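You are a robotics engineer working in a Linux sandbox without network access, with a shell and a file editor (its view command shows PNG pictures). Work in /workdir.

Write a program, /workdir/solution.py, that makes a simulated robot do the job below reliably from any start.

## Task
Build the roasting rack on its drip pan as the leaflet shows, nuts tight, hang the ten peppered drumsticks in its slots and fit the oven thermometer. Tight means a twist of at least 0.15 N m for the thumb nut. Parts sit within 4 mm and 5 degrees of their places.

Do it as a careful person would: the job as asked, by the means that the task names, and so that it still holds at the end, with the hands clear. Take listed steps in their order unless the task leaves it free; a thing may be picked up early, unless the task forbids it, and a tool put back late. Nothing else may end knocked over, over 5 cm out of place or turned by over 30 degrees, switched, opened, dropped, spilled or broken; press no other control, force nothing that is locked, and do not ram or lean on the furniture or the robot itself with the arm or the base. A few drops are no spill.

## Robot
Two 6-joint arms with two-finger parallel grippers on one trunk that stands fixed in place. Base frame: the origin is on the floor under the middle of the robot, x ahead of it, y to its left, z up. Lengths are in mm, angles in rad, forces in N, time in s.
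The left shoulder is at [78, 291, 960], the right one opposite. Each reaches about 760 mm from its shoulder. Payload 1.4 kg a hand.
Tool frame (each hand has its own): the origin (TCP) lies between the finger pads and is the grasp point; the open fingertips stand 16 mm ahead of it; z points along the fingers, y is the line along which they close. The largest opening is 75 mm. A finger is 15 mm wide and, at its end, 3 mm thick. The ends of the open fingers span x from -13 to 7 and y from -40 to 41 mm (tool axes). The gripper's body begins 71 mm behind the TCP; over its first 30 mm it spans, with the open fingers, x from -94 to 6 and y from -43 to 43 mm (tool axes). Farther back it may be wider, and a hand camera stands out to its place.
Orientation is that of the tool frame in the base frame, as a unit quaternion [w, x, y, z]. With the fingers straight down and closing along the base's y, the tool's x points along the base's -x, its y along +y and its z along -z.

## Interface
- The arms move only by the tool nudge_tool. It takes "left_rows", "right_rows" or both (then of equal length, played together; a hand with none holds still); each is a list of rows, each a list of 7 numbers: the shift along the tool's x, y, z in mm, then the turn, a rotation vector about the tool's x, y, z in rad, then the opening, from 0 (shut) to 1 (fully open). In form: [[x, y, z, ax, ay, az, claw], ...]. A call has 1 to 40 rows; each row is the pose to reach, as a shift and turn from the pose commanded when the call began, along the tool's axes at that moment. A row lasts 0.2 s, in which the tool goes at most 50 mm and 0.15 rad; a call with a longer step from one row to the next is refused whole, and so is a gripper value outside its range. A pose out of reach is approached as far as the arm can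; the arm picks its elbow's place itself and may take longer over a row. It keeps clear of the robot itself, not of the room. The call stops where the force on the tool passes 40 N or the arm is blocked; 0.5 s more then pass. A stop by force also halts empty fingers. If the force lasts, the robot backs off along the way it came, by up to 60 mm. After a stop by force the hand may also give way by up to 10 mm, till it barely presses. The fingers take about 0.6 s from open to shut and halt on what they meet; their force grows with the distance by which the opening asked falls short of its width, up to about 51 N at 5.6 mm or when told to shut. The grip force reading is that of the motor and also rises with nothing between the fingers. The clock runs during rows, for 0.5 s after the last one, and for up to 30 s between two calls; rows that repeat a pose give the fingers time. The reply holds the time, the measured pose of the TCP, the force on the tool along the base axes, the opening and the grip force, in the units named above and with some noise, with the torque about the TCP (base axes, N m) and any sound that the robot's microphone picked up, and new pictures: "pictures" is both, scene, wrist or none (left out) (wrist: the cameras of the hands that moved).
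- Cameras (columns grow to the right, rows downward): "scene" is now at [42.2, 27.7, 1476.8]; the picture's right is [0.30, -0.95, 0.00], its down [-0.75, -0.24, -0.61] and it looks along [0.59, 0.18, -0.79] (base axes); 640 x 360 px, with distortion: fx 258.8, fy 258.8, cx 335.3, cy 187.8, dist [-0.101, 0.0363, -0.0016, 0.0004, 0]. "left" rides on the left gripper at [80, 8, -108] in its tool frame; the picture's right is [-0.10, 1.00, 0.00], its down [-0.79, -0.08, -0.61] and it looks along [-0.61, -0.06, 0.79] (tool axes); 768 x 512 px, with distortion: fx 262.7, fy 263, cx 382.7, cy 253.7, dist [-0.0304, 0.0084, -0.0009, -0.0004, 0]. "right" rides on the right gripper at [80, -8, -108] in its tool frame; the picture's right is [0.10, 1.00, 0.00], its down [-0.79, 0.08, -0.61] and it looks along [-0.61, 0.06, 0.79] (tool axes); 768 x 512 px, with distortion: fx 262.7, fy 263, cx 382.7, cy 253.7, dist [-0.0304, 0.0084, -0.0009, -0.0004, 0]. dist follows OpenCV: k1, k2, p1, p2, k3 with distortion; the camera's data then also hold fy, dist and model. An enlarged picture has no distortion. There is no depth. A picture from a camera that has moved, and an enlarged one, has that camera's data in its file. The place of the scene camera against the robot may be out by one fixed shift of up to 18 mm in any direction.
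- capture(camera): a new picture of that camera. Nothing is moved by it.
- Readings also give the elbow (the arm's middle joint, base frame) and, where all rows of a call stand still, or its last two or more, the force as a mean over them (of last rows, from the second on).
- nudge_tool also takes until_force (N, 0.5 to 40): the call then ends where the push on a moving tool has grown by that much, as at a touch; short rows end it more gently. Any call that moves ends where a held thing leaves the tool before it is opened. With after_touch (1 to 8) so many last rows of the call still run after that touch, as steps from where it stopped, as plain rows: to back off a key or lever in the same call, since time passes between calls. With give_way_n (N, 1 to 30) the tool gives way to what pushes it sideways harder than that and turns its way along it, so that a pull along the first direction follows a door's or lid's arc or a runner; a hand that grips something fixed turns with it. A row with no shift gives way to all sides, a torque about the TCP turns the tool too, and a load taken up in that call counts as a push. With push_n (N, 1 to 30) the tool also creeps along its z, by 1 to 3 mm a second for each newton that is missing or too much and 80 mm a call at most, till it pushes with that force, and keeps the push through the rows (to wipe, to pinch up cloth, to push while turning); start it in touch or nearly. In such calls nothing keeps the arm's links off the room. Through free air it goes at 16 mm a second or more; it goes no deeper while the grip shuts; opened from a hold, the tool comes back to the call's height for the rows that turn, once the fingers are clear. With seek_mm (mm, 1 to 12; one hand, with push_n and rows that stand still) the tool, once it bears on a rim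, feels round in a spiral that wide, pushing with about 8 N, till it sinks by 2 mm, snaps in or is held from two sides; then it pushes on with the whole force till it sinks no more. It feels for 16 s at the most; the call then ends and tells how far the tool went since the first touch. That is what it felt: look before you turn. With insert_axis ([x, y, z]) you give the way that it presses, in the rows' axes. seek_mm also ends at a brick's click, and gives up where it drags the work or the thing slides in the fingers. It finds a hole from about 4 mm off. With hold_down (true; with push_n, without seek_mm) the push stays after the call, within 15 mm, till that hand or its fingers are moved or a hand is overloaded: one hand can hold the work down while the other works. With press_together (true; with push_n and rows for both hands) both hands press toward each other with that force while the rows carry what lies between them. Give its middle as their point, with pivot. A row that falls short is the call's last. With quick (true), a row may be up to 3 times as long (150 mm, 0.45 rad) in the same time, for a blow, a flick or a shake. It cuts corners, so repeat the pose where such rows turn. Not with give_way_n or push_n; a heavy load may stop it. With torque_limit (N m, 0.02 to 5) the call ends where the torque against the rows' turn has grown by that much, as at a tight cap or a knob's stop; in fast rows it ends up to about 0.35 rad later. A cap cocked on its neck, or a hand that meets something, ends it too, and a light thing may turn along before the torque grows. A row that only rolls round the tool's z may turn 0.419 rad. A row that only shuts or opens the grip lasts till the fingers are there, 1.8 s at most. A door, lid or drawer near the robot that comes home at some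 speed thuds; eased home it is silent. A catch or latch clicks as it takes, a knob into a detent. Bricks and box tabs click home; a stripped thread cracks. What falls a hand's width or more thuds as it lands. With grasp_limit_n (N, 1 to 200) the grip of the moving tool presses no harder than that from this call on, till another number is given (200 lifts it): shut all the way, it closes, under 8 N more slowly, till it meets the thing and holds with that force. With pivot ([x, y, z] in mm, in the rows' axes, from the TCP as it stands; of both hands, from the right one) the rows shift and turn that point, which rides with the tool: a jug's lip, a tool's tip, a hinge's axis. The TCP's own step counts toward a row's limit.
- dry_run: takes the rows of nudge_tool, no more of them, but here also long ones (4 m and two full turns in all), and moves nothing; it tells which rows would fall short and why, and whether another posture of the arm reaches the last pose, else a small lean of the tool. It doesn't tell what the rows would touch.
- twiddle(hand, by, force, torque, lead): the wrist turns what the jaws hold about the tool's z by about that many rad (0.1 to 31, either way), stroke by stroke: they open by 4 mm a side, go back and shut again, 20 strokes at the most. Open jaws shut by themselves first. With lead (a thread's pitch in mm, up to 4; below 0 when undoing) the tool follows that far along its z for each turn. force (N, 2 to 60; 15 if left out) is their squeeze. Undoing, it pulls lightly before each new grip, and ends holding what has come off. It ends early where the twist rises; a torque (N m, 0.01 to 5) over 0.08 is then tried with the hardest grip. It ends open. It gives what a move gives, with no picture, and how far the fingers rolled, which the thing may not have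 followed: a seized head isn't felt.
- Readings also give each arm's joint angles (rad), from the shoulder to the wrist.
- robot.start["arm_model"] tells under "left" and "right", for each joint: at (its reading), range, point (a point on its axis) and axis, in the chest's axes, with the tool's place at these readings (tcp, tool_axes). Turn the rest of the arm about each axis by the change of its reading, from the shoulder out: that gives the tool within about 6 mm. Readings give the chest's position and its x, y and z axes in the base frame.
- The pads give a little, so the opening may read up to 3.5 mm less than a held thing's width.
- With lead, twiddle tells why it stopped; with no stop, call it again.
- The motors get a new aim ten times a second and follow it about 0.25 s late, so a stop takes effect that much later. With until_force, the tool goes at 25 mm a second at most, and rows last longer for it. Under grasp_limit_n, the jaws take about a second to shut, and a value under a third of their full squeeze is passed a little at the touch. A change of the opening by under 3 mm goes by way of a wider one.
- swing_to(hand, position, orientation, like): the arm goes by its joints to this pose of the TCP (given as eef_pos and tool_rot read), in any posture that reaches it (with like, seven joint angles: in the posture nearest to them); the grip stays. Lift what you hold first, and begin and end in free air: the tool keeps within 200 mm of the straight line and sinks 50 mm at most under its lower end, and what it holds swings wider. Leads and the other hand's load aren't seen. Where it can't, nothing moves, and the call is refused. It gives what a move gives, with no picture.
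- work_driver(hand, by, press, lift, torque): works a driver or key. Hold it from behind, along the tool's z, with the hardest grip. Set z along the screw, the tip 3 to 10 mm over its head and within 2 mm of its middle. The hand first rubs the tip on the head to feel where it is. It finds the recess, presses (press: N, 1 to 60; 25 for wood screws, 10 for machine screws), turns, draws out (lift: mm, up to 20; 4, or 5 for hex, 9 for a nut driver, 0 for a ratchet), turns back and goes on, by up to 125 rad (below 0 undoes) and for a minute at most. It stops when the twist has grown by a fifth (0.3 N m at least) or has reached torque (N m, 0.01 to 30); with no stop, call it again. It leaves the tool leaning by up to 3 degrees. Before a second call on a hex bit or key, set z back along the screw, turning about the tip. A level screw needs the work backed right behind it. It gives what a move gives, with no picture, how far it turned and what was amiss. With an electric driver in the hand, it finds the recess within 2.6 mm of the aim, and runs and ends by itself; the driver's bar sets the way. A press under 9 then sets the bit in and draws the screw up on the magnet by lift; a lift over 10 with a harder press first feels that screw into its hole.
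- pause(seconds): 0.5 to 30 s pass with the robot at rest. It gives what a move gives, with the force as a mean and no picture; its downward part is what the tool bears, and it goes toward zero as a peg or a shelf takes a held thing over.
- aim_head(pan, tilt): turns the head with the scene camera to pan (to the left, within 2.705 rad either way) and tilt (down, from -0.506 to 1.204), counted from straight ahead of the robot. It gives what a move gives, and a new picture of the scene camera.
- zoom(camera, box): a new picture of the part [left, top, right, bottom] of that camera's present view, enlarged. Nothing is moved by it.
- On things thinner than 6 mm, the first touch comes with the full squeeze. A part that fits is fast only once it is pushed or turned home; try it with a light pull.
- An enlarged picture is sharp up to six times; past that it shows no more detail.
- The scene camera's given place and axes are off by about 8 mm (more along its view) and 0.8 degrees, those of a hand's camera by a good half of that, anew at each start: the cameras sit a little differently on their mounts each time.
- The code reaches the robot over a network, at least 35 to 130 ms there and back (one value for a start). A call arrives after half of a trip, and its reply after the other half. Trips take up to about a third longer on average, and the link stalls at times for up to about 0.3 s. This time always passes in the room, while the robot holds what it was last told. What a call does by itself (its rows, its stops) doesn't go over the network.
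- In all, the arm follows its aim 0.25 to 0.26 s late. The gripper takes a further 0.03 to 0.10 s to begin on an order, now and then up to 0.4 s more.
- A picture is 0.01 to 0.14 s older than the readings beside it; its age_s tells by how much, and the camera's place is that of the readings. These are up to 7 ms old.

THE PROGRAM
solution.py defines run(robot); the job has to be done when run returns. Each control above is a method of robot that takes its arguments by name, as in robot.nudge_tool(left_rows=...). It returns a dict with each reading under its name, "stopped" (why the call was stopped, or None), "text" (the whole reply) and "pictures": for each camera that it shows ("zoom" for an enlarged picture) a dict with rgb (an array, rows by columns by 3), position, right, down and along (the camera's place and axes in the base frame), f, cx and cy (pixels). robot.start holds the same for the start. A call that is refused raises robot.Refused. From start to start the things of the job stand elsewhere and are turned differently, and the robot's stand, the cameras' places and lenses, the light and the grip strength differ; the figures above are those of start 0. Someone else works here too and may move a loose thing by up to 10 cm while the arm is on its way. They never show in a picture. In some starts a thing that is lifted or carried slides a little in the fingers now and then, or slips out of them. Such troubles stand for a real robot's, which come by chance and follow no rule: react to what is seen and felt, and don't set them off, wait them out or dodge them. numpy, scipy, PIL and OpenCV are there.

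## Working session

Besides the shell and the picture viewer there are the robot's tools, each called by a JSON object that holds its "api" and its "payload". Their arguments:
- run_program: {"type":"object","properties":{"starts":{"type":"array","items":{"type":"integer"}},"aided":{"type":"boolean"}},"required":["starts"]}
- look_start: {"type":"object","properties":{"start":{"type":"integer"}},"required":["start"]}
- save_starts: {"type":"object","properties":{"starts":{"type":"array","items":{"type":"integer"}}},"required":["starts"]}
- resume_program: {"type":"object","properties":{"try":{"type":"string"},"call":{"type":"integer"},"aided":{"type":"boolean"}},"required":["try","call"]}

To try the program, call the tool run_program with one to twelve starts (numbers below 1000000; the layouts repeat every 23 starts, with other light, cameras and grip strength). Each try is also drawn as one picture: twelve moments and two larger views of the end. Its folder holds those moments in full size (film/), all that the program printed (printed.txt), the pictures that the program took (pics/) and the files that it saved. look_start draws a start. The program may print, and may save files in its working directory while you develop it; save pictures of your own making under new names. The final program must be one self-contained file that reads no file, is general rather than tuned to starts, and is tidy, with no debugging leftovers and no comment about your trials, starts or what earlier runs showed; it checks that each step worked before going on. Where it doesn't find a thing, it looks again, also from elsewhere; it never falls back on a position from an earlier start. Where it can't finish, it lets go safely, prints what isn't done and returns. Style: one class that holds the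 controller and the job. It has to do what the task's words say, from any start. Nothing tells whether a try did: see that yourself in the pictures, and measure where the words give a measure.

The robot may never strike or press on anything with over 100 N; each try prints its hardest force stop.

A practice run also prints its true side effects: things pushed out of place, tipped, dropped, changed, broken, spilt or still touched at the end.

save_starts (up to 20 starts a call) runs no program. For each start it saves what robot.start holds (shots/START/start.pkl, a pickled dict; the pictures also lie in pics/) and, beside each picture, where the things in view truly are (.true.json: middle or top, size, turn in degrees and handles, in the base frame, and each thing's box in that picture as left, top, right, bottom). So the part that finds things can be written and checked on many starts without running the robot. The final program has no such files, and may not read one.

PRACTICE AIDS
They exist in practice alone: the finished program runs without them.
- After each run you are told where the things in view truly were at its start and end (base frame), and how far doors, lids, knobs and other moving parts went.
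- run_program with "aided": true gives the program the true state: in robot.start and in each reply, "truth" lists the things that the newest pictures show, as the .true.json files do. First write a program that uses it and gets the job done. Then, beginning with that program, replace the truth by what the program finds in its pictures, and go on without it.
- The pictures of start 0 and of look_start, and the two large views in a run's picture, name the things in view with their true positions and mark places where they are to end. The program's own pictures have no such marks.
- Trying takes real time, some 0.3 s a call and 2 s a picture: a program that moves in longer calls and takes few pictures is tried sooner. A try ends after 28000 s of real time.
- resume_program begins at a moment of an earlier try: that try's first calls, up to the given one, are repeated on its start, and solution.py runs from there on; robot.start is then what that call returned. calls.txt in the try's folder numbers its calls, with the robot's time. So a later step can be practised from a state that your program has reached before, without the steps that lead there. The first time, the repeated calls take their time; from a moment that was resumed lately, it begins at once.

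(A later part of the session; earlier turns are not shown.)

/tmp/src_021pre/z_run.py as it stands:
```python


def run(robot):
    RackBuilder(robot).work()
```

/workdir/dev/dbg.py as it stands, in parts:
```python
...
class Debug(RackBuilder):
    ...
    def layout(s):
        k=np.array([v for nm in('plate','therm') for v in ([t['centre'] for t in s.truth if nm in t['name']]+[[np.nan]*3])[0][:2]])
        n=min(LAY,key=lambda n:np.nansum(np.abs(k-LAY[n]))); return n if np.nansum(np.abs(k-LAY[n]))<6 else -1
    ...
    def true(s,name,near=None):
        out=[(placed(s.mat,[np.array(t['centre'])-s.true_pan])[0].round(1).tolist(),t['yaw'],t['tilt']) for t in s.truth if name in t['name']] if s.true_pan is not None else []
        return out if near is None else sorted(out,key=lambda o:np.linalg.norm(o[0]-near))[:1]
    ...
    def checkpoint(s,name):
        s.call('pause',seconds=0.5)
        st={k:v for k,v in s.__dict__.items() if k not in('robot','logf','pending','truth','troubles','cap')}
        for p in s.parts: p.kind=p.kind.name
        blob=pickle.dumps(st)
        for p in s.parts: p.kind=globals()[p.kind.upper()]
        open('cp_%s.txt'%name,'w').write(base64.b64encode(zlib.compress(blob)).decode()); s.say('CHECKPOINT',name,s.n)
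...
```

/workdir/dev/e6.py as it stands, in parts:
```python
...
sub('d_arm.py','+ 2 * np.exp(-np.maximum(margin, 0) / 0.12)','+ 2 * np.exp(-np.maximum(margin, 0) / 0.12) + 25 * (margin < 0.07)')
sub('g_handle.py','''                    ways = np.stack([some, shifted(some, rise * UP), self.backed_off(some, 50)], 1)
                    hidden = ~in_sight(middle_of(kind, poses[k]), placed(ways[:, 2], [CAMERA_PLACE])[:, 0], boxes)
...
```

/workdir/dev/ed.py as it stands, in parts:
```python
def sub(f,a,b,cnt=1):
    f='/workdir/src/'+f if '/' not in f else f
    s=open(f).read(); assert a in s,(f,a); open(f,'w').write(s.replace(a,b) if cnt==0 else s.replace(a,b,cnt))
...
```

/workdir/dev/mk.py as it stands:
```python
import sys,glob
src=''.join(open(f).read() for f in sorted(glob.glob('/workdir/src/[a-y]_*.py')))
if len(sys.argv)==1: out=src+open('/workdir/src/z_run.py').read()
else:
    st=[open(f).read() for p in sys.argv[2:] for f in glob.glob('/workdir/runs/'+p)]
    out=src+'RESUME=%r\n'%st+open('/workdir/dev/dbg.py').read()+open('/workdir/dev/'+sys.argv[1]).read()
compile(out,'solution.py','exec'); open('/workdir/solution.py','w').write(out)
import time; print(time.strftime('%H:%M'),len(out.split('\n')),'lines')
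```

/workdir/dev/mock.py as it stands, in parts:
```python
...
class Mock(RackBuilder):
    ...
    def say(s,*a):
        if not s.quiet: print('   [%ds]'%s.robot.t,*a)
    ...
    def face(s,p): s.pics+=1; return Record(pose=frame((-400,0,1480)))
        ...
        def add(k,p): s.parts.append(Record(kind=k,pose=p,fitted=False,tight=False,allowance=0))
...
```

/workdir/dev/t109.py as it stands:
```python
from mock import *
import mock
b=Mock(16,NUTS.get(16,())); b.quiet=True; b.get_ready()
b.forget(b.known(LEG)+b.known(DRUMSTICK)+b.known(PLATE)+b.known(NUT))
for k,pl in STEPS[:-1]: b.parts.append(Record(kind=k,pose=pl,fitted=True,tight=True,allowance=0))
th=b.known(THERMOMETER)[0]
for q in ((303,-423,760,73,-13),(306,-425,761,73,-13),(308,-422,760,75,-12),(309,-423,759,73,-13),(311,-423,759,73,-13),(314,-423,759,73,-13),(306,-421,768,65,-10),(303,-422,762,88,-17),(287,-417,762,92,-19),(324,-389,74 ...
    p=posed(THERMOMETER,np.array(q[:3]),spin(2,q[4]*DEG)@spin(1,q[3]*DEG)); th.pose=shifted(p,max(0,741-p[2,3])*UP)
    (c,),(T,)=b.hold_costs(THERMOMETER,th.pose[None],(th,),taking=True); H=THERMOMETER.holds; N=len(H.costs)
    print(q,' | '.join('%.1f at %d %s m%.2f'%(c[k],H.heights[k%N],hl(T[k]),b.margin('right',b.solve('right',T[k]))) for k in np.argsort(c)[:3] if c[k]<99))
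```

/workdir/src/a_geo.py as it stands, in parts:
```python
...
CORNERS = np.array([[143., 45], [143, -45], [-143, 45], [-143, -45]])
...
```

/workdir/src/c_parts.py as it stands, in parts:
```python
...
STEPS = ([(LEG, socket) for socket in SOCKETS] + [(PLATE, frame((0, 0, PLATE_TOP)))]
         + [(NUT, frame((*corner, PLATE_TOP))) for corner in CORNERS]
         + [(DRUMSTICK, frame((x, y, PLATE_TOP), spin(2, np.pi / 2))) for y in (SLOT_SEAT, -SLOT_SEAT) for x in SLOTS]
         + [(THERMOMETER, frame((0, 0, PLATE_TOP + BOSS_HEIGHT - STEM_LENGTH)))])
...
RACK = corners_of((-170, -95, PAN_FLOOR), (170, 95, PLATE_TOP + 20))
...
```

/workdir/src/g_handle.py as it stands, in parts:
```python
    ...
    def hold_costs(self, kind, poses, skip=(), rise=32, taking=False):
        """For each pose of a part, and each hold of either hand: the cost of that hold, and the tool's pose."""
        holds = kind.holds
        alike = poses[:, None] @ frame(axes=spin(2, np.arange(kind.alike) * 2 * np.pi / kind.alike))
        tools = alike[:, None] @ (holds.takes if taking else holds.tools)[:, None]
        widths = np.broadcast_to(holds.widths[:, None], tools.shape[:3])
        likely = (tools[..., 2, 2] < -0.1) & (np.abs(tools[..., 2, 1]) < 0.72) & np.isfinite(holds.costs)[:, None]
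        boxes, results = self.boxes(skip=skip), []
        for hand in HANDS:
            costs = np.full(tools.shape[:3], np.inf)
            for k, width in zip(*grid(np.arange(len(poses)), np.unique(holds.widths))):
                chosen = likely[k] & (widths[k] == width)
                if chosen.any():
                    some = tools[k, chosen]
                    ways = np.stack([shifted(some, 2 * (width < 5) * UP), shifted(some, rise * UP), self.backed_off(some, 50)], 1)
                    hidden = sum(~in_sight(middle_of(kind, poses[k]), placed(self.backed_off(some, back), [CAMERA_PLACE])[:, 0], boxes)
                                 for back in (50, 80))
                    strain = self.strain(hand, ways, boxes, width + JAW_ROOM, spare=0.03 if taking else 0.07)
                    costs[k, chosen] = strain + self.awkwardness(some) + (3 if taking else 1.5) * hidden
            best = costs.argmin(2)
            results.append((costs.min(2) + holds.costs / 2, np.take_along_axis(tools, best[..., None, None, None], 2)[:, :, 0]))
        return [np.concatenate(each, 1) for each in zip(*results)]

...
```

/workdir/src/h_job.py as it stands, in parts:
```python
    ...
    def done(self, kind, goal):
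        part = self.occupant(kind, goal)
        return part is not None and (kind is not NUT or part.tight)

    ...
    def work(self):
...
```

```bash
cd /workdir/dev; export OMP_NUM_THREADS=1; python - <<'E'
from ed import *
sub('g_handle.py','spare=0.03 if taking else 0.07','spare=0.012 if taking else 0.07')
E
timeout 300 python t109.py 2>&1 | tail -12
cat > x13.py <<'E'
def experiment(s):
    s.say('layout',s.layout()); s.cap=2300
    which=s.layout()%4; made=set()
    class Short(Debug):
        def fit(s,kind,goal):
            name={'nut':'plate','drumstick':'nuts','thermometer':'hung'}.get(kind.name)
            if name and name not in made: made.add(name); s.checkpoint(name)
            Debug.fit(s,kind,goal)
        def tighten(s,nut,seat):
            if np.linalg.norm(seat[:2,3]-CORNERS[which])<5: return Debug.tighten(s,nut,seat)
            nut.tight=True
    s.__class__=Short
    try: s.work()
    finally:
        s.cap=1e9; s.face(RACK); s.say('FINAL',s.true('drum'),s.true('therm'),s.true('nut'),s.true('leg'),s.true('plate')); print([k.name for k,g in STEPS if not s.done(k,g)])
E
grep -n "CORNERS" ../src/a_geo.py | head -3; python names.py | head
```

```text
(303, -423, 760, 73, -13) 13.5 at 25 h11 l48 r-20 m0.08
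(306, -425, 761, 73, -13) 38.8 at 25 h11 l48 r-20 m0.05
(308, -422, 760, 75, -12) 
(309, -423, 759, 73, -13) 39.1 at 25 h11 l48 r-20 m0.02
(311, -423, 759, 73, -13) 
(314, -423, 759, 73, -13) 
(306, -421, 768, 65, -10) 12.9 at 18 h3 l49 r-21 m0.10
(303, -422, 762, 88, -17) 10.4 at 25 h-52 l36 r39 m0.18 | 11.7 at 25 h13 l46 r-27 m0.13 | 12.2 at 25 h18 l46 r-39 m0.30
(287, -417, 762, 92, -19) 9.0 at 18 h-43 l36 r27 m0.10 | 9.3 at 25 h-57 l32 r37 m0.23 | 10.1 at 18 h1 l48 r0 m0.12
(324, -389, 747, 180, 0) 
(279, -373, 763, 73, 83) 14.4 at 25 h26 l53 r-36 m0.22 | 37.2 at 25 h26 l43 r-36 m0.05
57:CORNERS = np.array([[143., 45], [143, -45], [-143, 45], [-143, -45]])
58:HOLES = np.c_[CORNERS, np.zeros(4)]
unused local between change
unused local polygon_edges step
unused local misses at
unused local socket_edges eye
unused local socket_edges step
unused local holds_on solid
unused local part_boxes pose
unused local search tilt
unused local search middles
unused local search_nuts near
```

```bash
cd /workdir/dev; export OMP_NUM_THREADS=1; (timeout 400 python -u mock.py 3 2>&1 | tail -4 | cut -c1-200); python mk.py x13.py; rm -rf /tmp/src_023; cp -r ../src /tmp/src_023
```

```text
   [1391s] pick right drumstick [ 134 -232  768] t93 y90 at 8.0 h90 l37 r0 -> [-108.  -44.  907.] t0 h45 l20 r0
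   [1425s] pick right thermometer [ 145 -341  778] t64 y179 at 74.0 h13 l20 r-26 -> [  0.   0. 866.] t0 h-75 l-40 r0
The rack is built, with its nuts tight, the drumsticks hung and the thermometer fitted.
   sim 1466s calls 567 pics 259 cpu 60s {'leg': 5, 'plate': 1, 'nut': 4, 'drumstick': 10, 'thermometer': 1}
09:39 2482 lines
```

{"api": "run_program", "payload": {"starts": [93,96,121,147,128,177,112,113,114,110,94,95], "aided": true}}

```text
start 93: the program ran to its end; ended at 1528 s after 811 calls; force stops 0; side effects: none; picture: runs/023_start93/film.png
truly, at the start (base frame, mm): rack leg middle [405.0, -305.0, 833.0], turned -90.0 degrees; rack leg middle [405.0, -370.0, 833.0], turned -90.0 degrees; rack leg middle [470.0, -305.0, 833.0], turned -90.0 degrees; rack leg middle [470.0, -370.0, 833.0], turned -90.0 degrees; slotted plate middle [440.0, 395.0, 777.0], turned -90.0 degrees; chicken drumstick middle [299.0, 231.0, 766.0], turned 94.0 degrees; chicken drumstick middle [374.0, 231.0, 766.0], turned 87.0 degrees; chicken drumstick middle [438.0, 231.0, 766.0], turned 92.0 degrees; chicken drumstick middle [512.0, 231.0, 766.0], turned 86.0 degrees; chicken drumstick middle [575.0, 231.0, 766.0], turned 93.0 degrees; chicken drumstick middle [300.0, -171.0, 766.0], turned -92.0 degrees; chicken drumstick middle [374.0, -171.0, 766.0], turned -86.0 degrees; chicken drumstick middle [437.0, -171.0, 766.0], turned -93.0 degrees; chicken drumstick middle [512.0, -171.0, 766.0], turned -87.0 degrees; chicken drumstick middle [575.0, -171.0, 766.0], turned -94.0 degrees; oven thermometer middle [609.0, -346.0, 762.0], turned 93.0 degrees
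truly, at the end (base frame, mm): rack leg middle [297.0, -15.0, 837.0], turned 0.0 degrees; rack leg middle [583.0, 75.0, 837.0], turned 90.0 degrees; rack leg middle [297.0, 75.0, 837.0], turned 0.0 degrees; slotted plate middle [440.0, 30.0, 919.0], turned -90.0 degrees; chicken drumstick middle [548.0, 73.0, 858.0], turned -38.0 degrees; chicken drumstick middle [441.0, 76.0, 858.0], turned -90.0 degrees; chicken drumstick middle [494.0, 76.0, 858.0], turned -89.0 degrees; chicken drumstick middle [385.0, 72.0, 858.0], turned -91.0 degrees; chicken drumstick middle [332.0, 74.0, 858.0], turned -45.0 degrees; chicken drumstick middle [549.0, -15.0, 858.0], turned 37.0 degrees; chicken drumstick middle [442.0, -14.0, 858.0], turned 89.0 degrees; chicken drumstick middle [496.0, -13.0, 858.0], turned 71.0 degrees; chicken drumstick middle [388.0, -14.0, 858.0], turned 90.0 degrees; chicken drumstick middle [334.0, -14.0, 858.0], turned 44.0 degrees; oven thermometer middle [440.0, 29.0, 908.0], turned 49.0 degrees; thumb nut middle [297.0, -15.0, 920.0], turned 173.0 degrees
The rack is built, with its nuts tight, the drumsticks hung and the thermometer fitted.
[]

start 96: the program ran to its end; ended at 1896 s after 953 calls; force stops 0; side effects: none; picture: runs/023_start96/film.png
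truly, at the start (base frame, mm): rack leg middle [405.0, -255.0, 833.0], turned -90.0 degrees; rack leg middle [405.0, -320.0, 833.0], turned -90.0 degrees; rack leg middle [470.0, -255.0, 833.0], turned -90.0 degrees; rack leg middle [470.0, -320.0, 833.0], turned -90.0 degrees; slotted plate middle [440.0, 445.0, 777.0], turned -90.0 degrees; chicken drumstick middle [298.0, 281.0, 766.0], turned 94.0 degrees; chicken drumstick middle [373.0, 281.0, 766.0], turned 87.0 degrees; chicken drumstick middle [438.0, 281.0, 766.0], turned 92.0 degrees; chicken drumstick middle [512.0, 281.0, 766.0], turned 86.0 degrees; chicken drumstick middle [575.0, 281.0, 766.0], turned 93.0 degrees; chicken drumstick middle [300.0, -121.0, 766.0], turned -92.0 degrees; chicken drumstick middle [374.0, -121.0, 766.0], turned -86.0 degrees; chicken drumstick middle [437.0, -121.0, 766.0], turned -93.0 degrees; chicken drumstick middle [512.0, -121.0, 766.0], turned -87.0 degrees; chicken drumstick middle [575.0, -121.0, 766.0], turned -94.0 degrees; oven thermometer middle [530.0, -255.0, 772.0], turned -51.0 degrees
truly, at the end (base frame, mm): rack leg middle [295.0, 42.0, 837.0], turned -1.0 degrees; rack leg middle [581.0, 36.0, 837.0], turned 90.0 degrees; rack leg middle [297.0, 132.0, 837.0], turned -1.0 degrees; slotted plate middle [438.0, 84.0, 919.0], turned -91.0 degrees; chicken drumstick middle [547.0, 127.0, 858.0], turned -37.0 degrees; chicken drumstick middle [439.0, 127.0, 858.0], turned -91.0 degrees; chicken drumstick middle [495.0, 127.0, 858.0], turned -83.0 degrees; chicken drumstick middle [385.0, 126.0, 858.0], turned -93.0 degrees; chicken drumstick middle [333.0, 129.0, 858.0], turned -47.0 degrees; chicken drumstick middle [544.0, 38.0, 858.0], turned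 37.0 degrees; chicken drumstick middle [438.0, 38.0, 858.0], turned 89.0 degrees; chicken drumstick middle [491.0, 40.0, 858.0], turned 82.0 degrees; chicken drumstick middle [384.0, 42.0, 858.0], turned 91.0 degrees; chicken drumstick middle [331.0, 44.0, 858.0], turned 38.0 degrees; oven thermometer middle [439.0, 85.0, 908.0], turned 101.0 degrees; thumb nut middle [295.0, 42.0, 920.0], turned 12.0 degrees
The rack is built, with its nuts tight, the drumsticks hung and the thermometer fitted.
[]

start 121: the program ran to its end; ended at 1713 s after 850 calls; force stops 0; side effects: none; picture: runs/023_start121/film.png
truly, at the start (base frame, mm): rack leg middle [355.0, -305.0, 833.0], turned -90.0 degrees; rack leg middle [355.0, -370.0, 833.0], turned -90.0 degrees; rack leg middle [420.0, -305.0, 833.0], turned -90.0 degrees; rack leg middle [420.0, -370.0, 833.0], turned -90.0 degrees; slotted plate middle [390.0, 395.0, 777.0], turned -90.0 degrees; chicken drumstick middle [249.0, 231.0, 766.0], turned 94.0 degrees; chicken drumstick middle [324.0, 231.0, 766.0], turned 87.0 degrees; chicken drumstick middle [388.0, 231.0, 766.0], turned 92.0 degrees; chicken drumstick middle [462.0, 231.0, 766.0], turned 86.0 degrees; chicken drumstick middle [525.0, 231.0, 766.0], turned 93.0 degrees; chicken drumstick middle [250.0, -171.0, 766.0], turned -92.0 degrees; chicken drumstick middle [324.0, -171.0, 766.0], turned -86.0 degrees; chicken drumstick middle [387.0, -171.0, 766.0], turned -93.0 degrees; chicken drumstick middle [462.0, -171.0, 766.0], turned -87.0 degrees; chicken drumstick middle [525.0, -171.0, 766.0], turned -94.0 degrees; oven thermometer middle [541.0, -346.0, 772.0], turned 150.0 degrees
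truly, at the end (base frame, mm): rack leg middle [247.0, -14.0, 837.0], turned 0.0 degrees; rack leg middle [533.0, 75.0, 837.0], turned 90.0 degrees; rack leg middle [247.0, 75.0, 837.0], turned -4.0 degrees; slotted plate middle [390.0, 30.0, 919.0], turned -90.0 degrees; chicken drumstick middle [336.0, 76.0, 858.0], turned -89.0 degrees; chicken drumstick middle [445.0, 75.0, 858.0], turned -89.0 degrees; chicken drumstick middle [497.0, 76.0, 858.0], turned -42.0 degrees; chicken drumstick middle [282.0, 74.0, 858.0], turned -44.0 degrees; chicken drumstick middle [390.0, 75.0, 858.0], turned -90.0 degrees; chicken drumstick middle [497.0, -14.0, 858.0], turned 38.0 degrees; chicken drumstick middle [391.0, -12.0, 858.0], turned 89.0 degrees; chicken drumstick middle [445.0, -14.0, 858.0], turned 91.0 degrees; chicken drumstick middle [336.0, -13.0, 858.0], turned 91.0 degrees; chicken drumstick middle [282.0, -15.0, 858.0], turned 46.0 degrees; oven thermometer middle [391.0, 31.0, 908.0], turned 108.0 degrees; thumb nut middle [247.0, -14.0, 920.0], turned 62.0 degrees
The rack is built, with its nuts tight, the drumsticks hung and the thermometer fitted.
[]

start 147: the program ran to its end; ended at 2302 s after 1151 calls; force stops 0; side effects: none; picture: runs/023_start147/film.png
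truly, at the start (base frame, mm): rack leg middle [455.0, -305.0, 833.0], turned -90.0 degrees; rack leg middle [455.0, -370.0, 833.0], turned -90.0 degrees; rack leg middle [520.0, -305.0, 833.0], turned -90.0 degrees; rack leg middle [520.0, -370.0, 833.0], turned -90.0 degrees; slotted plate middle [490.0, 395.0, 777.0], turned -90.0 degrees; chicken drumstick middle [349.0, 231.0, 766.0], turned 94.0 degrees; chicken drumstick middle [424.0, 231.0, 766.0], turned 87.0 degrees; chicken drumstick middle [488.0, 231.0, 766.0], turned 92.0 degrees; chicken drumstick middle [562.0, 231.0, 766.0], turned 86.0 degrees; chicken drumstick middle [625.0, 231.0, 766.0], turned 93.0 degrees; chicken drumstick middle [350.0, -171.0, 766.0], turned -92.0 degrees; chicken drumstick middle [424.0, -171.0, 766.0], turned -86.0 degrees; chicken drumstick middle [487.0, -171.0, 766.0], turned -93.0 degrees; chicken drumstick middle [562.0, -171.0, 766.0], turned -87.0 degrees; chicken drumstick middle [625.0, -171.0, 766.0], turned -94.0 degrees; oven thermometer middle [657.0, -372.0, 758.0], turned -72.0 degrees
truly, at the end (base frame, mm): rack leg middle [634.0, 75.0, 837.0], turned -2.0 degrees; rack leg middle [347.0, 75.0, 837.0], turned 0.0 degrees; rack leg middle [348.0, -15.0, 837.0], turned -90.0 degrees; slotted plate middle [490.0, 30.0, 919.0], turned -90.0 degrees; chicken drumstick middle [597.0, 75.0, 858.0], turned -36.0 degrees; chicken drumstick middle [491.0, 76.0, 858.0], turned -90.0 degrees; chicken drumstick middle [544.0, 76.0, 858.0], turned -61.0 degrees; chicken drumstick middle [438.0, 74.0, 858.0], turned -92.0 degrees; chicken drumstick middle [383.0, 73.0, 858.0], turned -63.0 degrees; chicken drumstick middle [597.0, -15.0, 858.0], turned 36.0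 degrees; chicken drumstick middle [491.0, -13.0, 858.0], turned 70.0 degrees; chicken drumstick middle [546.0, -13.0, 858.0], turned 69.0 degrees; chicken drumstick middle [437.0, -13.0, 858.0], turned 89.0 degrees; chicken drumstick middle [383.0, -15.0, 858.0], turned 36.0 degrees; oven thermometer middle [490.0, 31.0, 908.0], turned -115.0 degrees; thumb nut middle [633.0, 75.0, 920.0], turned -32.0 degrees
[]

start 128: the program ran to its end; ended at 2303 s after 1164 calls; force stops 0; side effects: none; picture: runs/023_start128/film.png
truly, at the start (base frame, mm): rack leg middle [455.0, -305.0, 833.0], turned -90.0 degrees; rack leg middle [455.0, -370.0, 833.0], turned -90.0 degrees; rack leg middle [520.0, -305.0, 833.0], turned -90.0 degrees; rack leg middle [520.0, -370.0, 833.0], turned -90.0 degrees; slotted plate middle [490.0, 395.0, 777.0], turned -90.0 degrees; chicken drumstick middle [349.0, 231.0, 766.0], turned 94.0 degrees; chicken drumstick middle [424.0, 231.0, 766.0], turned 87.0 degrees; chicken drumstick middle [488.0, 231.0, 766.0], turned 92.0 degrees; chicken drumstick middle [562.0, 231.0, 766.0], turned 86.0 degrees; chicken drumstick middle [625.0, 231.0, 766.0], turned 93.0 degrees; chicken drumstick middle [350.0, -171.0, 766.0], turned -92.0 degrees; chicken drumstick middle [424.0, -171.0, 766.0], turned -86.0 degrees; chicken drumstick middle [487.0, -171.0, 766.0], turned -93.0 degrees; chicken drumstick middle [562.0, -171.0, 766.0], turned -87.0 degrees; chicken drumstick middle [625.0, -171.0, 766.0], turned -94.0 degrees; oven thermometer middle [496.0, -505.0, 780.0], turned -124.0 degrees
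truly, at the end (base frame, mm): rack leg middle [633.0, 75.0, 837.0], turned -2.0 degrees; rack leg middle [633.0, -15.0, 837.0], turned -94.0 degrees; rack leg middle [348.0, 76.0, 837.0], turned 0.0 degrees; rack leg middle [348.0, -15.0, 837.0], turned -90.0 degrees; slotted plate middle [491.0, 31.0, 919.0], turned -90.0 degrees; chicken drumstick middle [597.0, 75.0, 858.0], turned -36.0 degrees; chicken drumstick middle [492.0, 75.0, 858.0], turned -83.0 degrees; chicken drumstick middle [545.0, 75.0, 858.0], turned -67.0 degrees; chicken drumstick middle [438.0, 76.0, 858.0], turned -106.0 degrees; chicken drumstick middle [655.0, 149.0, 769.0], turned 161.0 degrees; chicken drumstick middle [381.0, 74.0, 858.0], turned 38.0 degrees; chicken drumstick middle [543.0, -12.0, 858.0], turned 68.0 degrees; chicken drumstick middle [596.0, -14.0, 858.0], turned 38.0 degrees; chicken drumstick middle [491.0, -13.0, 858.0], turned 76.0 degrees; chicken drumstick middle [437.0, -10.0, 858.0], turned 180.0 degrees; oven thermometer middle [496.0, -505.0, 780.0], turned -124.0 degrees
['drumstick', 'thermometer']

start 177: the program ran to its end; ended at 2303 s after 1244 calls; force stops 0; side effects: none; picture: runs/023_start177/film.png
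truly, at the start (base frame, mm): rack leg middle [455.0, -355.0, 833.0], turned -90.0 degrees; rack leg middle [455.0, -420.0, 833.0], turned -90.0 degrees; rack leg middle [520.0, -355.0, 833.0], turned -90.0 degrees; rack leg middle [520.0, -420.0, 833.0], turned -90.0 degrees; slotted plate middle [490.0, 345.0, 777.0], turned -90.0 degrees; chicken drumstick middle [349.0, 181.0, 766.0], turned 94.0 degrees; chicken drumstick middle [424.0, 181.0, 766.0], turned 87.0 degrees; chicken drumstick middle [488.0, 181.0, 766.0], turned 92.0 degrees; chicken drumstick middle [562.0, 181.0, 766.0], turned 86.0 degrees; chicken drumstick middle [625.0, 181.0, 766.0], turned 93.0 degrees; chicken drumstick middle [350.0, -221.0, 766.0], turned -92.0 degrees; chicken drumstick middle [424.0, -221.0, 766.0], turned -86.0 degrees; chicken drumstick middle [487.0, -221.0, 766.0], turned -93.0 degrees; chicken drumstick middle [562.0, -221.0, 766.0], turned -87.0 degrees; chicken drumstick middle [625.0, -221.0, 766.0], turned -94.0 degrees; oven thermometer middle [766.0, -437.0, 752.0], turned -114.0 degrees
truly, at the end (base frame, mm): rack leg middle [633.0, 25.0, 837.0], turned -3.0 degrees; rack leg middle [347.0, 25.0, 837.0], turned 0.0 degrees; rack leg middle [634.0, -65.0, 837.0], turned -90.0 degrees; rack leg middle [348.0, -65.0, 837.0], turned -90.0 degrees; slotted plate middle [491.0, -19.0, 919.0], turned -90.0 degrees; chicken drumstick middle [597.0, 26.0, 858.0], turned -37.0 degrees; chicken drumstick middle [492.0, 27.0, 858.0], turned -84.0 degrees; chicken drumstick middle [543.0, 27.0, 858.0], turned -68.0 degrees; chicken drumstick middle [437.0, 22.0, 858.0], turned -91.0 degrees; chicken drumstick middle [635.0, 182.0, 815.0], turned -29.0 degrees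; chicken drumstick middle [543.0, -64.0, 858.0], turned 54.0 degrees; chicken drumstick middle [598.0, -65.0, 858.0], turned 36.0 degrees; chicken drumstick middle [381.0, 25.0, 858.0], turned -13.0 degrees; chicken drumstick middle [490.0, -66.0, 858.0], turned 91.0 degrees; chicken drumstick middle [435.0, -61.0, 858.0], turned 107.0 degrees; oven thermometer middle [766.0, -437.0, 752.0], turned -114.0 degrees
['drumstick', 'thermometer']

start 112: the program ran to its end; ended at 2221 s after 1215 calls; force stops 0; side effects: none; picture: runs/023_start112/film.png
truly, at the start (base frame, mm): rack leg middle [405.0, -305.0, 833.0], turned -90.0 degrees; rack leg middle [405.0, -370.0, 833.0], turned -90.0 degrees; rack leg middle [470.0, -305.0, 833.0], turned -90.0 degrees; rack leg middle [470.0, -370.0, 833.0], turned -90.0 degrees; slotted plate middle [440.0, 395.0, 777.0], turned -90.0 degrees; chicken drumstick middle [299.0, 231.0, 766.0], turned 94.0 degrees; chicken drumstick middle [374.0, 231.0, 766.0], turned 87.0 degrees; chicken drumstick middle [438.0, 231.0, 766.0], turned 92.0 degrees; chicken drumstick middle [512.0, 231.0, 766.0], turned 86.0 degrees; chicken drumstick middle [575.0, 231.0, 766.0], turned 93.0 degrees; chicken drumstick middle [300.0, -171.0, 766.0], turned -92.0 degrees; chicken drumstick middle [374.0, -171.0, 766.0], turned -86.0 degrees; chicken drumstick middle [437.0, -171.0, 766.0], turned -93.0 degrees; chicken drumstick middle [512.0, -171.0, 766.0], turned -87.0 degrees; chicken drumstick middle [575.0, -171.0, 766.0], turned -94.0 degrees; oven thermometer middle [568.0, -503.0, 780.0], turned 100.0 degrees
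truly, at the end (base frame, mm): rack leg middle [297.0, -15.0, 837.0], turned 0.0 degrees; rack leg middle [583.0, 75.0, 837.0], turned 86.0 degrees; rack leg middle [297.0, 75.0, 837.0], turned 0.0 degrees; slotted plate middle [441.0, 30.0, 919.0], turned -90.0 degrees; chicken drumstick middle [548.0, 75.0, 858.0], turned -35.0 degrees; chicken drumstick middle [441.0, 75.0, 858.0], turned -90.0 degrees; chicken drumstick middle [495.0, 74.0, 858.0], turned -88.0 degrees; chicken drumstick middle [386.0, 73.0, 858.0], turned -90.0 degrees; chicken drumstick middle [334.0, 72.0, 858.0], turned -45.0 degrees; chicken drumstick middle [547.0, -16.0, 858.0], turned 45.0 degrees; chicken drumstick middle [439.0, -14.0, 858.0], turned 93.0 degrees; chicken drumstick middle [493.0, -14.0, 858.0], turned 81.0 degrees; chicken drumstick middle [385.0, -14.0, 858.0], turned 93.0 degrees; chicken drumstick middle [333.0, -11.0, 858.0], turned 48.0 degrees; oven thermometer middle [441.0, 31.0, 908.0], turned -9.0 degrees; thumb nut middle [584.0, -14.0, 920.0], turned -132.0 degrees
The rack is built, with its nuts tight, the drumsticks hung and the thermometer fitted.
[]

start 113: the program ran to its end; ended at 2302 s after 1207 calls; force stops 1, the hardest at 40 N; side effects: none; picture: runs/023_start113/film.png
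truly, at the start (base frame, mm): rack leg middle [455.0, -305.0, 833.0], turned -90.0 degrees; rack leg middle [455.0, -370.0, 833.0], turned -90.0 degrees; rack leg middle [520.0, -305.0, 833.0], turned -90.0 degrees; rack leg middle [520.0, -370.0, 833.0], turned -90.0 degrees; slotted plate middle [490.0, 395.0, 777.0], turned -90.0 degrees; chicken drumstick middle [349.0, 231.0, 766.0], turned 94.0 degrees; chicken drumstick middle [424.0, 231.0, 766.0], turned 87.0 degrees; chicken drumstick middle [488.0, 231.0, 766.0], turned 92.0 degrees; chicken drumstick middle [562.0, 231.0, 766.0], turned 86.0 degrees; chicken drumstick middle [625.0, 231.0, 766.0], turned 93.0 degrees; chicken drumstick middle [350.0, -171.0, 766.0], turned -92.0 degrees; chicken drumstick middle [424.0, -171.0, 766.0], turned -86.0 degrees; chicken drumstick middle [487.0, -171.0, 766.0], turned -93.0 degrees; chicken drumstick middle [562.0, -171.0, 766.0], turned -87.0 degrees; chicken drumstick middle [625.0, -171.0, 766.0], turned -94.0 degrees; oven thermometer middle [338.0, -317.0, 772.0], turned -15.0 degrees
truly, at the end (base frame, mm): rack leg middle [632.0, 75.0, 837.0], turned 88.0 degrees; rack leg middle [632.0, -15.0, 837.0], turned -92.0 degrees; rack leg middle [347.0, 75.0, 837.0], turned 0.0 degrees; rack leg middle [347.0, -15.0, 837.0], turned 0.0 degrees; slotted plate middle [490.0, 29.0, 919.0], turned -90.0 degrees; chicken drumstick middle [597.0, 74.0, 858.0], turned -34.0 degrees; chicken drumstick middle [491.0, 73.0, 858.0], turned -81.0 degrees; chicken drumstick middle [545.0, 75.0, 858.0], turned -51.0 degrees; chicken drumstick middle [438.0, 74.0, 858.0], turned -85.0 degrees; chicken drumstick middle [382.0, 73.0, 858.0], turned -47.0 degrees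; chicken drumstick middle [596.0, -14.0, 858.0], turned 38.0 degrees; chicken drumstick middle [434.0, -14.0, 858.0], turned 92.0 degrees; chicken drumstick middle [542.0, -14.0, 858.0], turned 75.0 degrees; chicken drumstick middle [491.0, -14.0, 858.0], turned 77.0 degrees; chicken drumstick middle [381.0, -15.0, 858.0], turned 39.0 degrees; oven thermometer middle [342.0, -318.0, 772.0], turned -15.0 degrees
['thermometer']

start 114: the program ran to its end; ended at 1901 s after 1075 calls; force stops 0; side effects: none; picture: runs/023_start114/film.png
truly, at the start (base frame, mm): rack leg middle [355.0, -255.0, 833.0], turned -90.0 degrees; rack leg middle [355.0, -320.0, 833.0], turned -90.0 degrees; rack leg middle [420.0, -255.0, 833.0], turned -90.0 degrees; rack leg middle [420.0, -320.0, 833.0], turned -90.0 degrees; slotted plate middle [390.0, 445.0, 777.0], turned -90.0 degrees; chicken drumstick middle [249.0, 281.0, 766.0], turned 94.0 degrees; chicken drumstick middle [324.0, 281.0, 766.0], turned 87.0 degrees; chicken drumstick middle [388.0, 281.0, 766.0], turned 92.0 degrees; chicken drumstick middle [462.0, 281.0, 766.0], turned 86.0 degrees; chicken drumstick middle [525.0, 281.0, 766.0], turned 93.0 degrees; chicken drumstick middle [250.0, -121.0, 766.0], turned -92.0 degrees; chicken drumstick middle [324.0, -121.0, 766.0], turned -86.0 degrees; chicken drumstick middle [387.0, -121.0, 766.0], turned -93.0 degrees; chicken drumstick middle [462.0, -121.0, 766.0], turned -87.0 degrees; chicken drumstick middle [525.0, -121.0, 766.0], turned -94.0 degrees; oven thermometer middle [557.0, -348.0, 758.0], turned -33.0 degrees
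truly, at the end (base frame, mm): rack leg middle [247.0, 35.0, 837.0], turned 0.0 degrees; rack leg middle [247.0, 125.0, 837.0], turned -4.0 degrees; rack leg middle [533.0, 34.0, 837.0], turned -180.0 degrees; rack leg middle [534.0, 125.0, 837.0], turned 90.0 degrees; slotted plate middle [391.0, 80.0, 919.0], turned -90.0 degrees; chicken drumstick middle [282.0, 122.0, 858.0], turned -44.0 degrees; chicken drumstick middle [391.0, 122.0, 858.0], turned -90.0 degrees; chicken drumstick middle [497.0, 124.0, 858.0], turned -35.0 degrees; chicken drumstick middle [336.0, 124.0, 858.0], turned -89.0 degrees; chicken drumstick middle [445.0, 124.0, 858.0], turned -86.0 degrees; chicken drumstick middle [498.0, 38.0, 858.0], turned 39.0 degrees; chicken drumstick middle [444.0, 35.0, 858.0], turned 93.0 degrees; chicken drumstick middle [391.0, 36.0, 858.0], turned 89.0 degrees; chicken drumstick middle [336.0, 36.0, 858.0], turned 92.0 degrees; chicken drumstick middle [283.0, 38.0, 858.0], turned 46.0 degrees; oven thermometer middle [392.0, 80.0, 908.0], turned 138.0 degrees
The rack is built, with its nuts tight, the drumsticks hung and the thermometer fitted.
[]

start 110: the program ran to its end; ended at 1597 s after 897 calls; force stops 0; side effects: none; picture: runs/023_start110/film.png
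truly, at the start (base frame, mm): rack leg middle [355.0, -255.0, 833.0], turned -90.0 degrees; rack leg middle [355.0, -320.0, 833.0], turned -90.0 degrees; rack leg middle [420.0, -255.0, 833.0], turned -90.0 degrees; rack leg middle [420.0, -320.0, 833.0], turned -90.0 degrees; slotted plate middle [390.0, 445.0, 777.0], turned -90.0 degrees; chicken drumstick middle [248.0, 281.0, 766.0], turned 94.0 degrees; chicken drumstick middle [323.0, 281.0, 766.0], turned 87.0 degrees; chicken drumstick middle [388.0, 281.0, 766.0], turned 92.0 degrees; chicken drumstick middle [462.0, 281.0, 766.0], turned 86.0 degrees; chicken drumstick middle [525.0, 281.0, 766.0], turned 93.0 degrees; chicken drumstick middle [250.0, -121.0, 766.0], turned -92.0 degrees; chicken drumstick middle [324.0, -121.0, 766.0], turned -86.0 degrees; chicken drumstick middle [387.0, -121.0, 766.0], turned -93.0 degrees; chicken drumstick middle [462.0, -121.0, 766.0], turned -87.0 degrees; chicken drumstick middle [525.0, -121.0, 766.0], turned -94.0 degrees; oven thermometer middle [606.0, -129.0, 762.0], turned 46.0 degrees
truly, at the end (base frame, mm): rack leg middle [248.0, 36.0, 837.0], turned 0.0 degrees; rack leg middle [534.0, 35.0, 837.0], turned -90.0 degrees; rack leg middle [248.0, 126.0, 837.0], turned -3.0 degrees; slotted plate middle [392.0, 80.0, 919.0], turned -90.0 degrees; chicken drumstick middle [284.0, 124.0, 858.0], turned -44.0 degrees; chicken drumstick middle [391.0, 127.0, 858.0], turned -90.0 degrees; chicken drumstick middle [498.0, 125.0, 858.0], turned -37.0 degrees; chicken drumstick middle [336.0, 123.0, 858.0], turned -90.0 degrees; chicken drumstick middle [446.0, 127.0, 858.0], turned -91.0 degrees; chicken drumstick middle [500.0, 34.0, 858.0], turned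 36.0 degrees; chicken drumstick middle [393.0, 35.0, 858.0], turned 90.0 degrees; chicken drumstick middle [448.0, 34.0, 858.0], turned 88.0 degrees; chicken drumstick middle [339.0, 34.0, 858.0], turned 89.0 degrees; chicken drumstick middle [285.0, 38.0, 858.0], turned 38.0 degrees; oven thermometer middle [393.0, 81.0, 908.0], turned 35.0 degrees; thumb nut middle [534.0, 125.0, 920.0], turned -133.0 degrees
The rack is built, with its nuts tight, the drumsticks hung and the thermometer fitted.
[]

start 94: the program ran to its end; ended at 1765 s after 991 calls; force stops 0; side effects: none; picture: runs/023_start94/film.png
truly, at the start (base frame, mm): rack leg middle [405.0, -205.0, 833.0], turned -90.0 degrees; rack leg middle [405.0, -270.0, 833.0], turned -90.0 degrees; rack leg middle [470.0, -205.0, 833.0], turned -90.0 degrees; rack leg middle [470.0, -270.0, 833.0], turned -90.0 degrees; slotted plate middle [440.0, 495.0, 777.0], turned -90.0 degrees; chicken drumstick middle [299.0, 331.0, 766.0], turned 94.0 degrees; chicken drumstick middle [374.0, 331.0, 766.0], turned 87.0 degrees; chicken drumstick middle [438.0, 331.0, 766.0], turned 92.0 degrees; chicken drumstick middle [512.0, 331.0, 766.0], turned 86.0 degrees; chicken drumstick middle [575.0, 331.0, 766.0], turned 93.0 degrees; chicken drumstick middle [300.0, -71.0, 766.0], turned -92.0 degrees; chicken drumstick middle [374.0, -71.0, 766.0], turned -86.0 degrees; chicken drumstick middle [437.0, -71.0, 766.0], turned -93.0 degrees; chicken drumstick middle [512.0, -71.0, 766.0], turned -87.0 degrees; chicken drumstick middle [575.0, -71.0, 766.0], turned -94.0 degrees; oven thermometer middle [635.0, -196.0, 758.0], turned -168.0 degrees
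truly, at the end (base frame, mm): rack leg middle [297.0, 175.0, 837.0], turned -4.0 degrees; rack leg middle [297.0, 85.0, 837.0], turned 0.0 degrees; rack leg middle [583.0, 85.0, 837.0], turned 90.0 degrees; slotted plate middle [440.0, 129.0, 919.0], turned -90.0 degrees; chicken drumstick middle [495.0, 176.0, 858.0], turned -84.0 degrees; chicken drumstick middle [387.0, 172.0, 858.0], turned -90.0 degrees; chicken drumstick middle [547.0, 173.0, 858.0], turned -34.0 degrees; chicken drumstick middle [439.0, 172.0, 858.0], turned -88.0 degrees; chicken drumstick middle [333.0, 171.0, 858.0], turned -47.0 degrees; chicken drumstick middle [549.0, 87.0, 858.0], turned 37.0 degrees; chicken drumstick middle [440.0, 84.0, 858.0], turned 89.0 degrees; chicken drumstick middle [492.0, 85.0, 858.0], turned 78.0 degrees; chicken drumstick middle [384.0, 87.0, 858.0], turned 94.0 degrees; chicken drumstick middle [330.0, 88.0, 858.0], turned 58.0 degrees; oven thermometer middle [441.0, 129.0, 908.0], turned -101.0 degrees; thumb nut middle [583.0, 175.0, 920.0], turned 18.0 degrees
The rack is built, with its nuts tight, the drumsticks hung and the thermometer fitted.
[]

start 95: the program ran to its end; ended at 2070 s after 1124 calls; force stops 0; side effects: none; picture: runs/023_start95/film.png
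truly, at the start (base frame, mm): rack leg middle [405.0, -305.0, 833.0], turned -90.0 degrees; rack leg middle [405.0, -370.0, 833.0], turned -90.0 degrees; rack leg middle [470.0, -305.0, 833.0], turned -90.0 degrees; rack leg middle [470.0, -370.0, 833.0], turned -90.0 degrees; slotted plate middle [440.0, 395.0, 777.0], turned -90.0 degrees; chicken drumstick middle [298.0, 231.0, 766.0], turned 94.0 degrees; chicken drumstick middle [373.0, 231.0, 766.0], turned 87.0 degrees; chicken drumstick middle [438.0, 231.0, 766.0], turned 92.0 degrees; chicken drumstick middle [512.0, 231.0, 766.0], turned 86.0 degrees; chicken drumstick middle [575.0, 231.0, 766.0], turned 93.0 degrees; chicken drumstick middle [300.0, -171.0, 766.0], turned -92.0 degrees; chicken drumstick middle [374.0, -171.0, 766.0], turned -86.0 degrees; chicken drumstick middle [438.0, -171.0, 766.0], turned -93.0 degrees; chicken drumstick middle [512.0, -171.0, 766.0], turned -87.0 degrees; chicken drumstick middle [575.0, -171.0, 766.0], turned -94.0 degrees; oven thermometer middle [619.0, -311.0, 758.0], turned 84.0 degrees
truly, at the end (base frame, mm): rack leg middle [584.0, 75.0, 837.0], turned 90.0 degrees; rack leg middle [297.0, -15.0, 837.0], turned -4.0 degrees; rack leg middle [298.0, 76.0, 837.0], turned 0.0 degrees; slotted plate middle [441.0, 31.0, 919.0], turned -90.0 degrees; chicken drumstick middle [548.0, 75.0, 858.0], turned -38.0 degrees; chicken drumstick middle [440.0, 75.0, 858.0], turned -90.0 degrees; chicken drumstick middle [494.0, 74.0, 858.0], turned -91.0 degrees; chicken drumstick middle [387.0, 74.0, 858.0], turned -90.0 degrees; chicken drumstick middle [332.0, 73.0, 858.0], turned -46.0 degrees; chicken drumstick middle [550.0, -15.0, 858.0], turned 36.0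 degrees; chicken drumstick middle [442.0, -16.0, 858.0], turned 90.0 degrees; chicken drumstick middle [496.0, -15.0, 858.0], turned 77.0 degrees; chicken drumstick middle [387.0, -14.0, 858.0], turned 88.0 degrees; chicken drumstick middle [335.0, -14.0, 858.0], turned 46.0 degrees; oven thermometer middle [442.0, 31.0, 908.0], turned -26.0 degrees; thumb nut middle [297.0, -15.0, 914.0], turned -89.0 degrees
The rack is built, with its nuts tight, the drumsticks hung and the thermometer fitted.
[]
```

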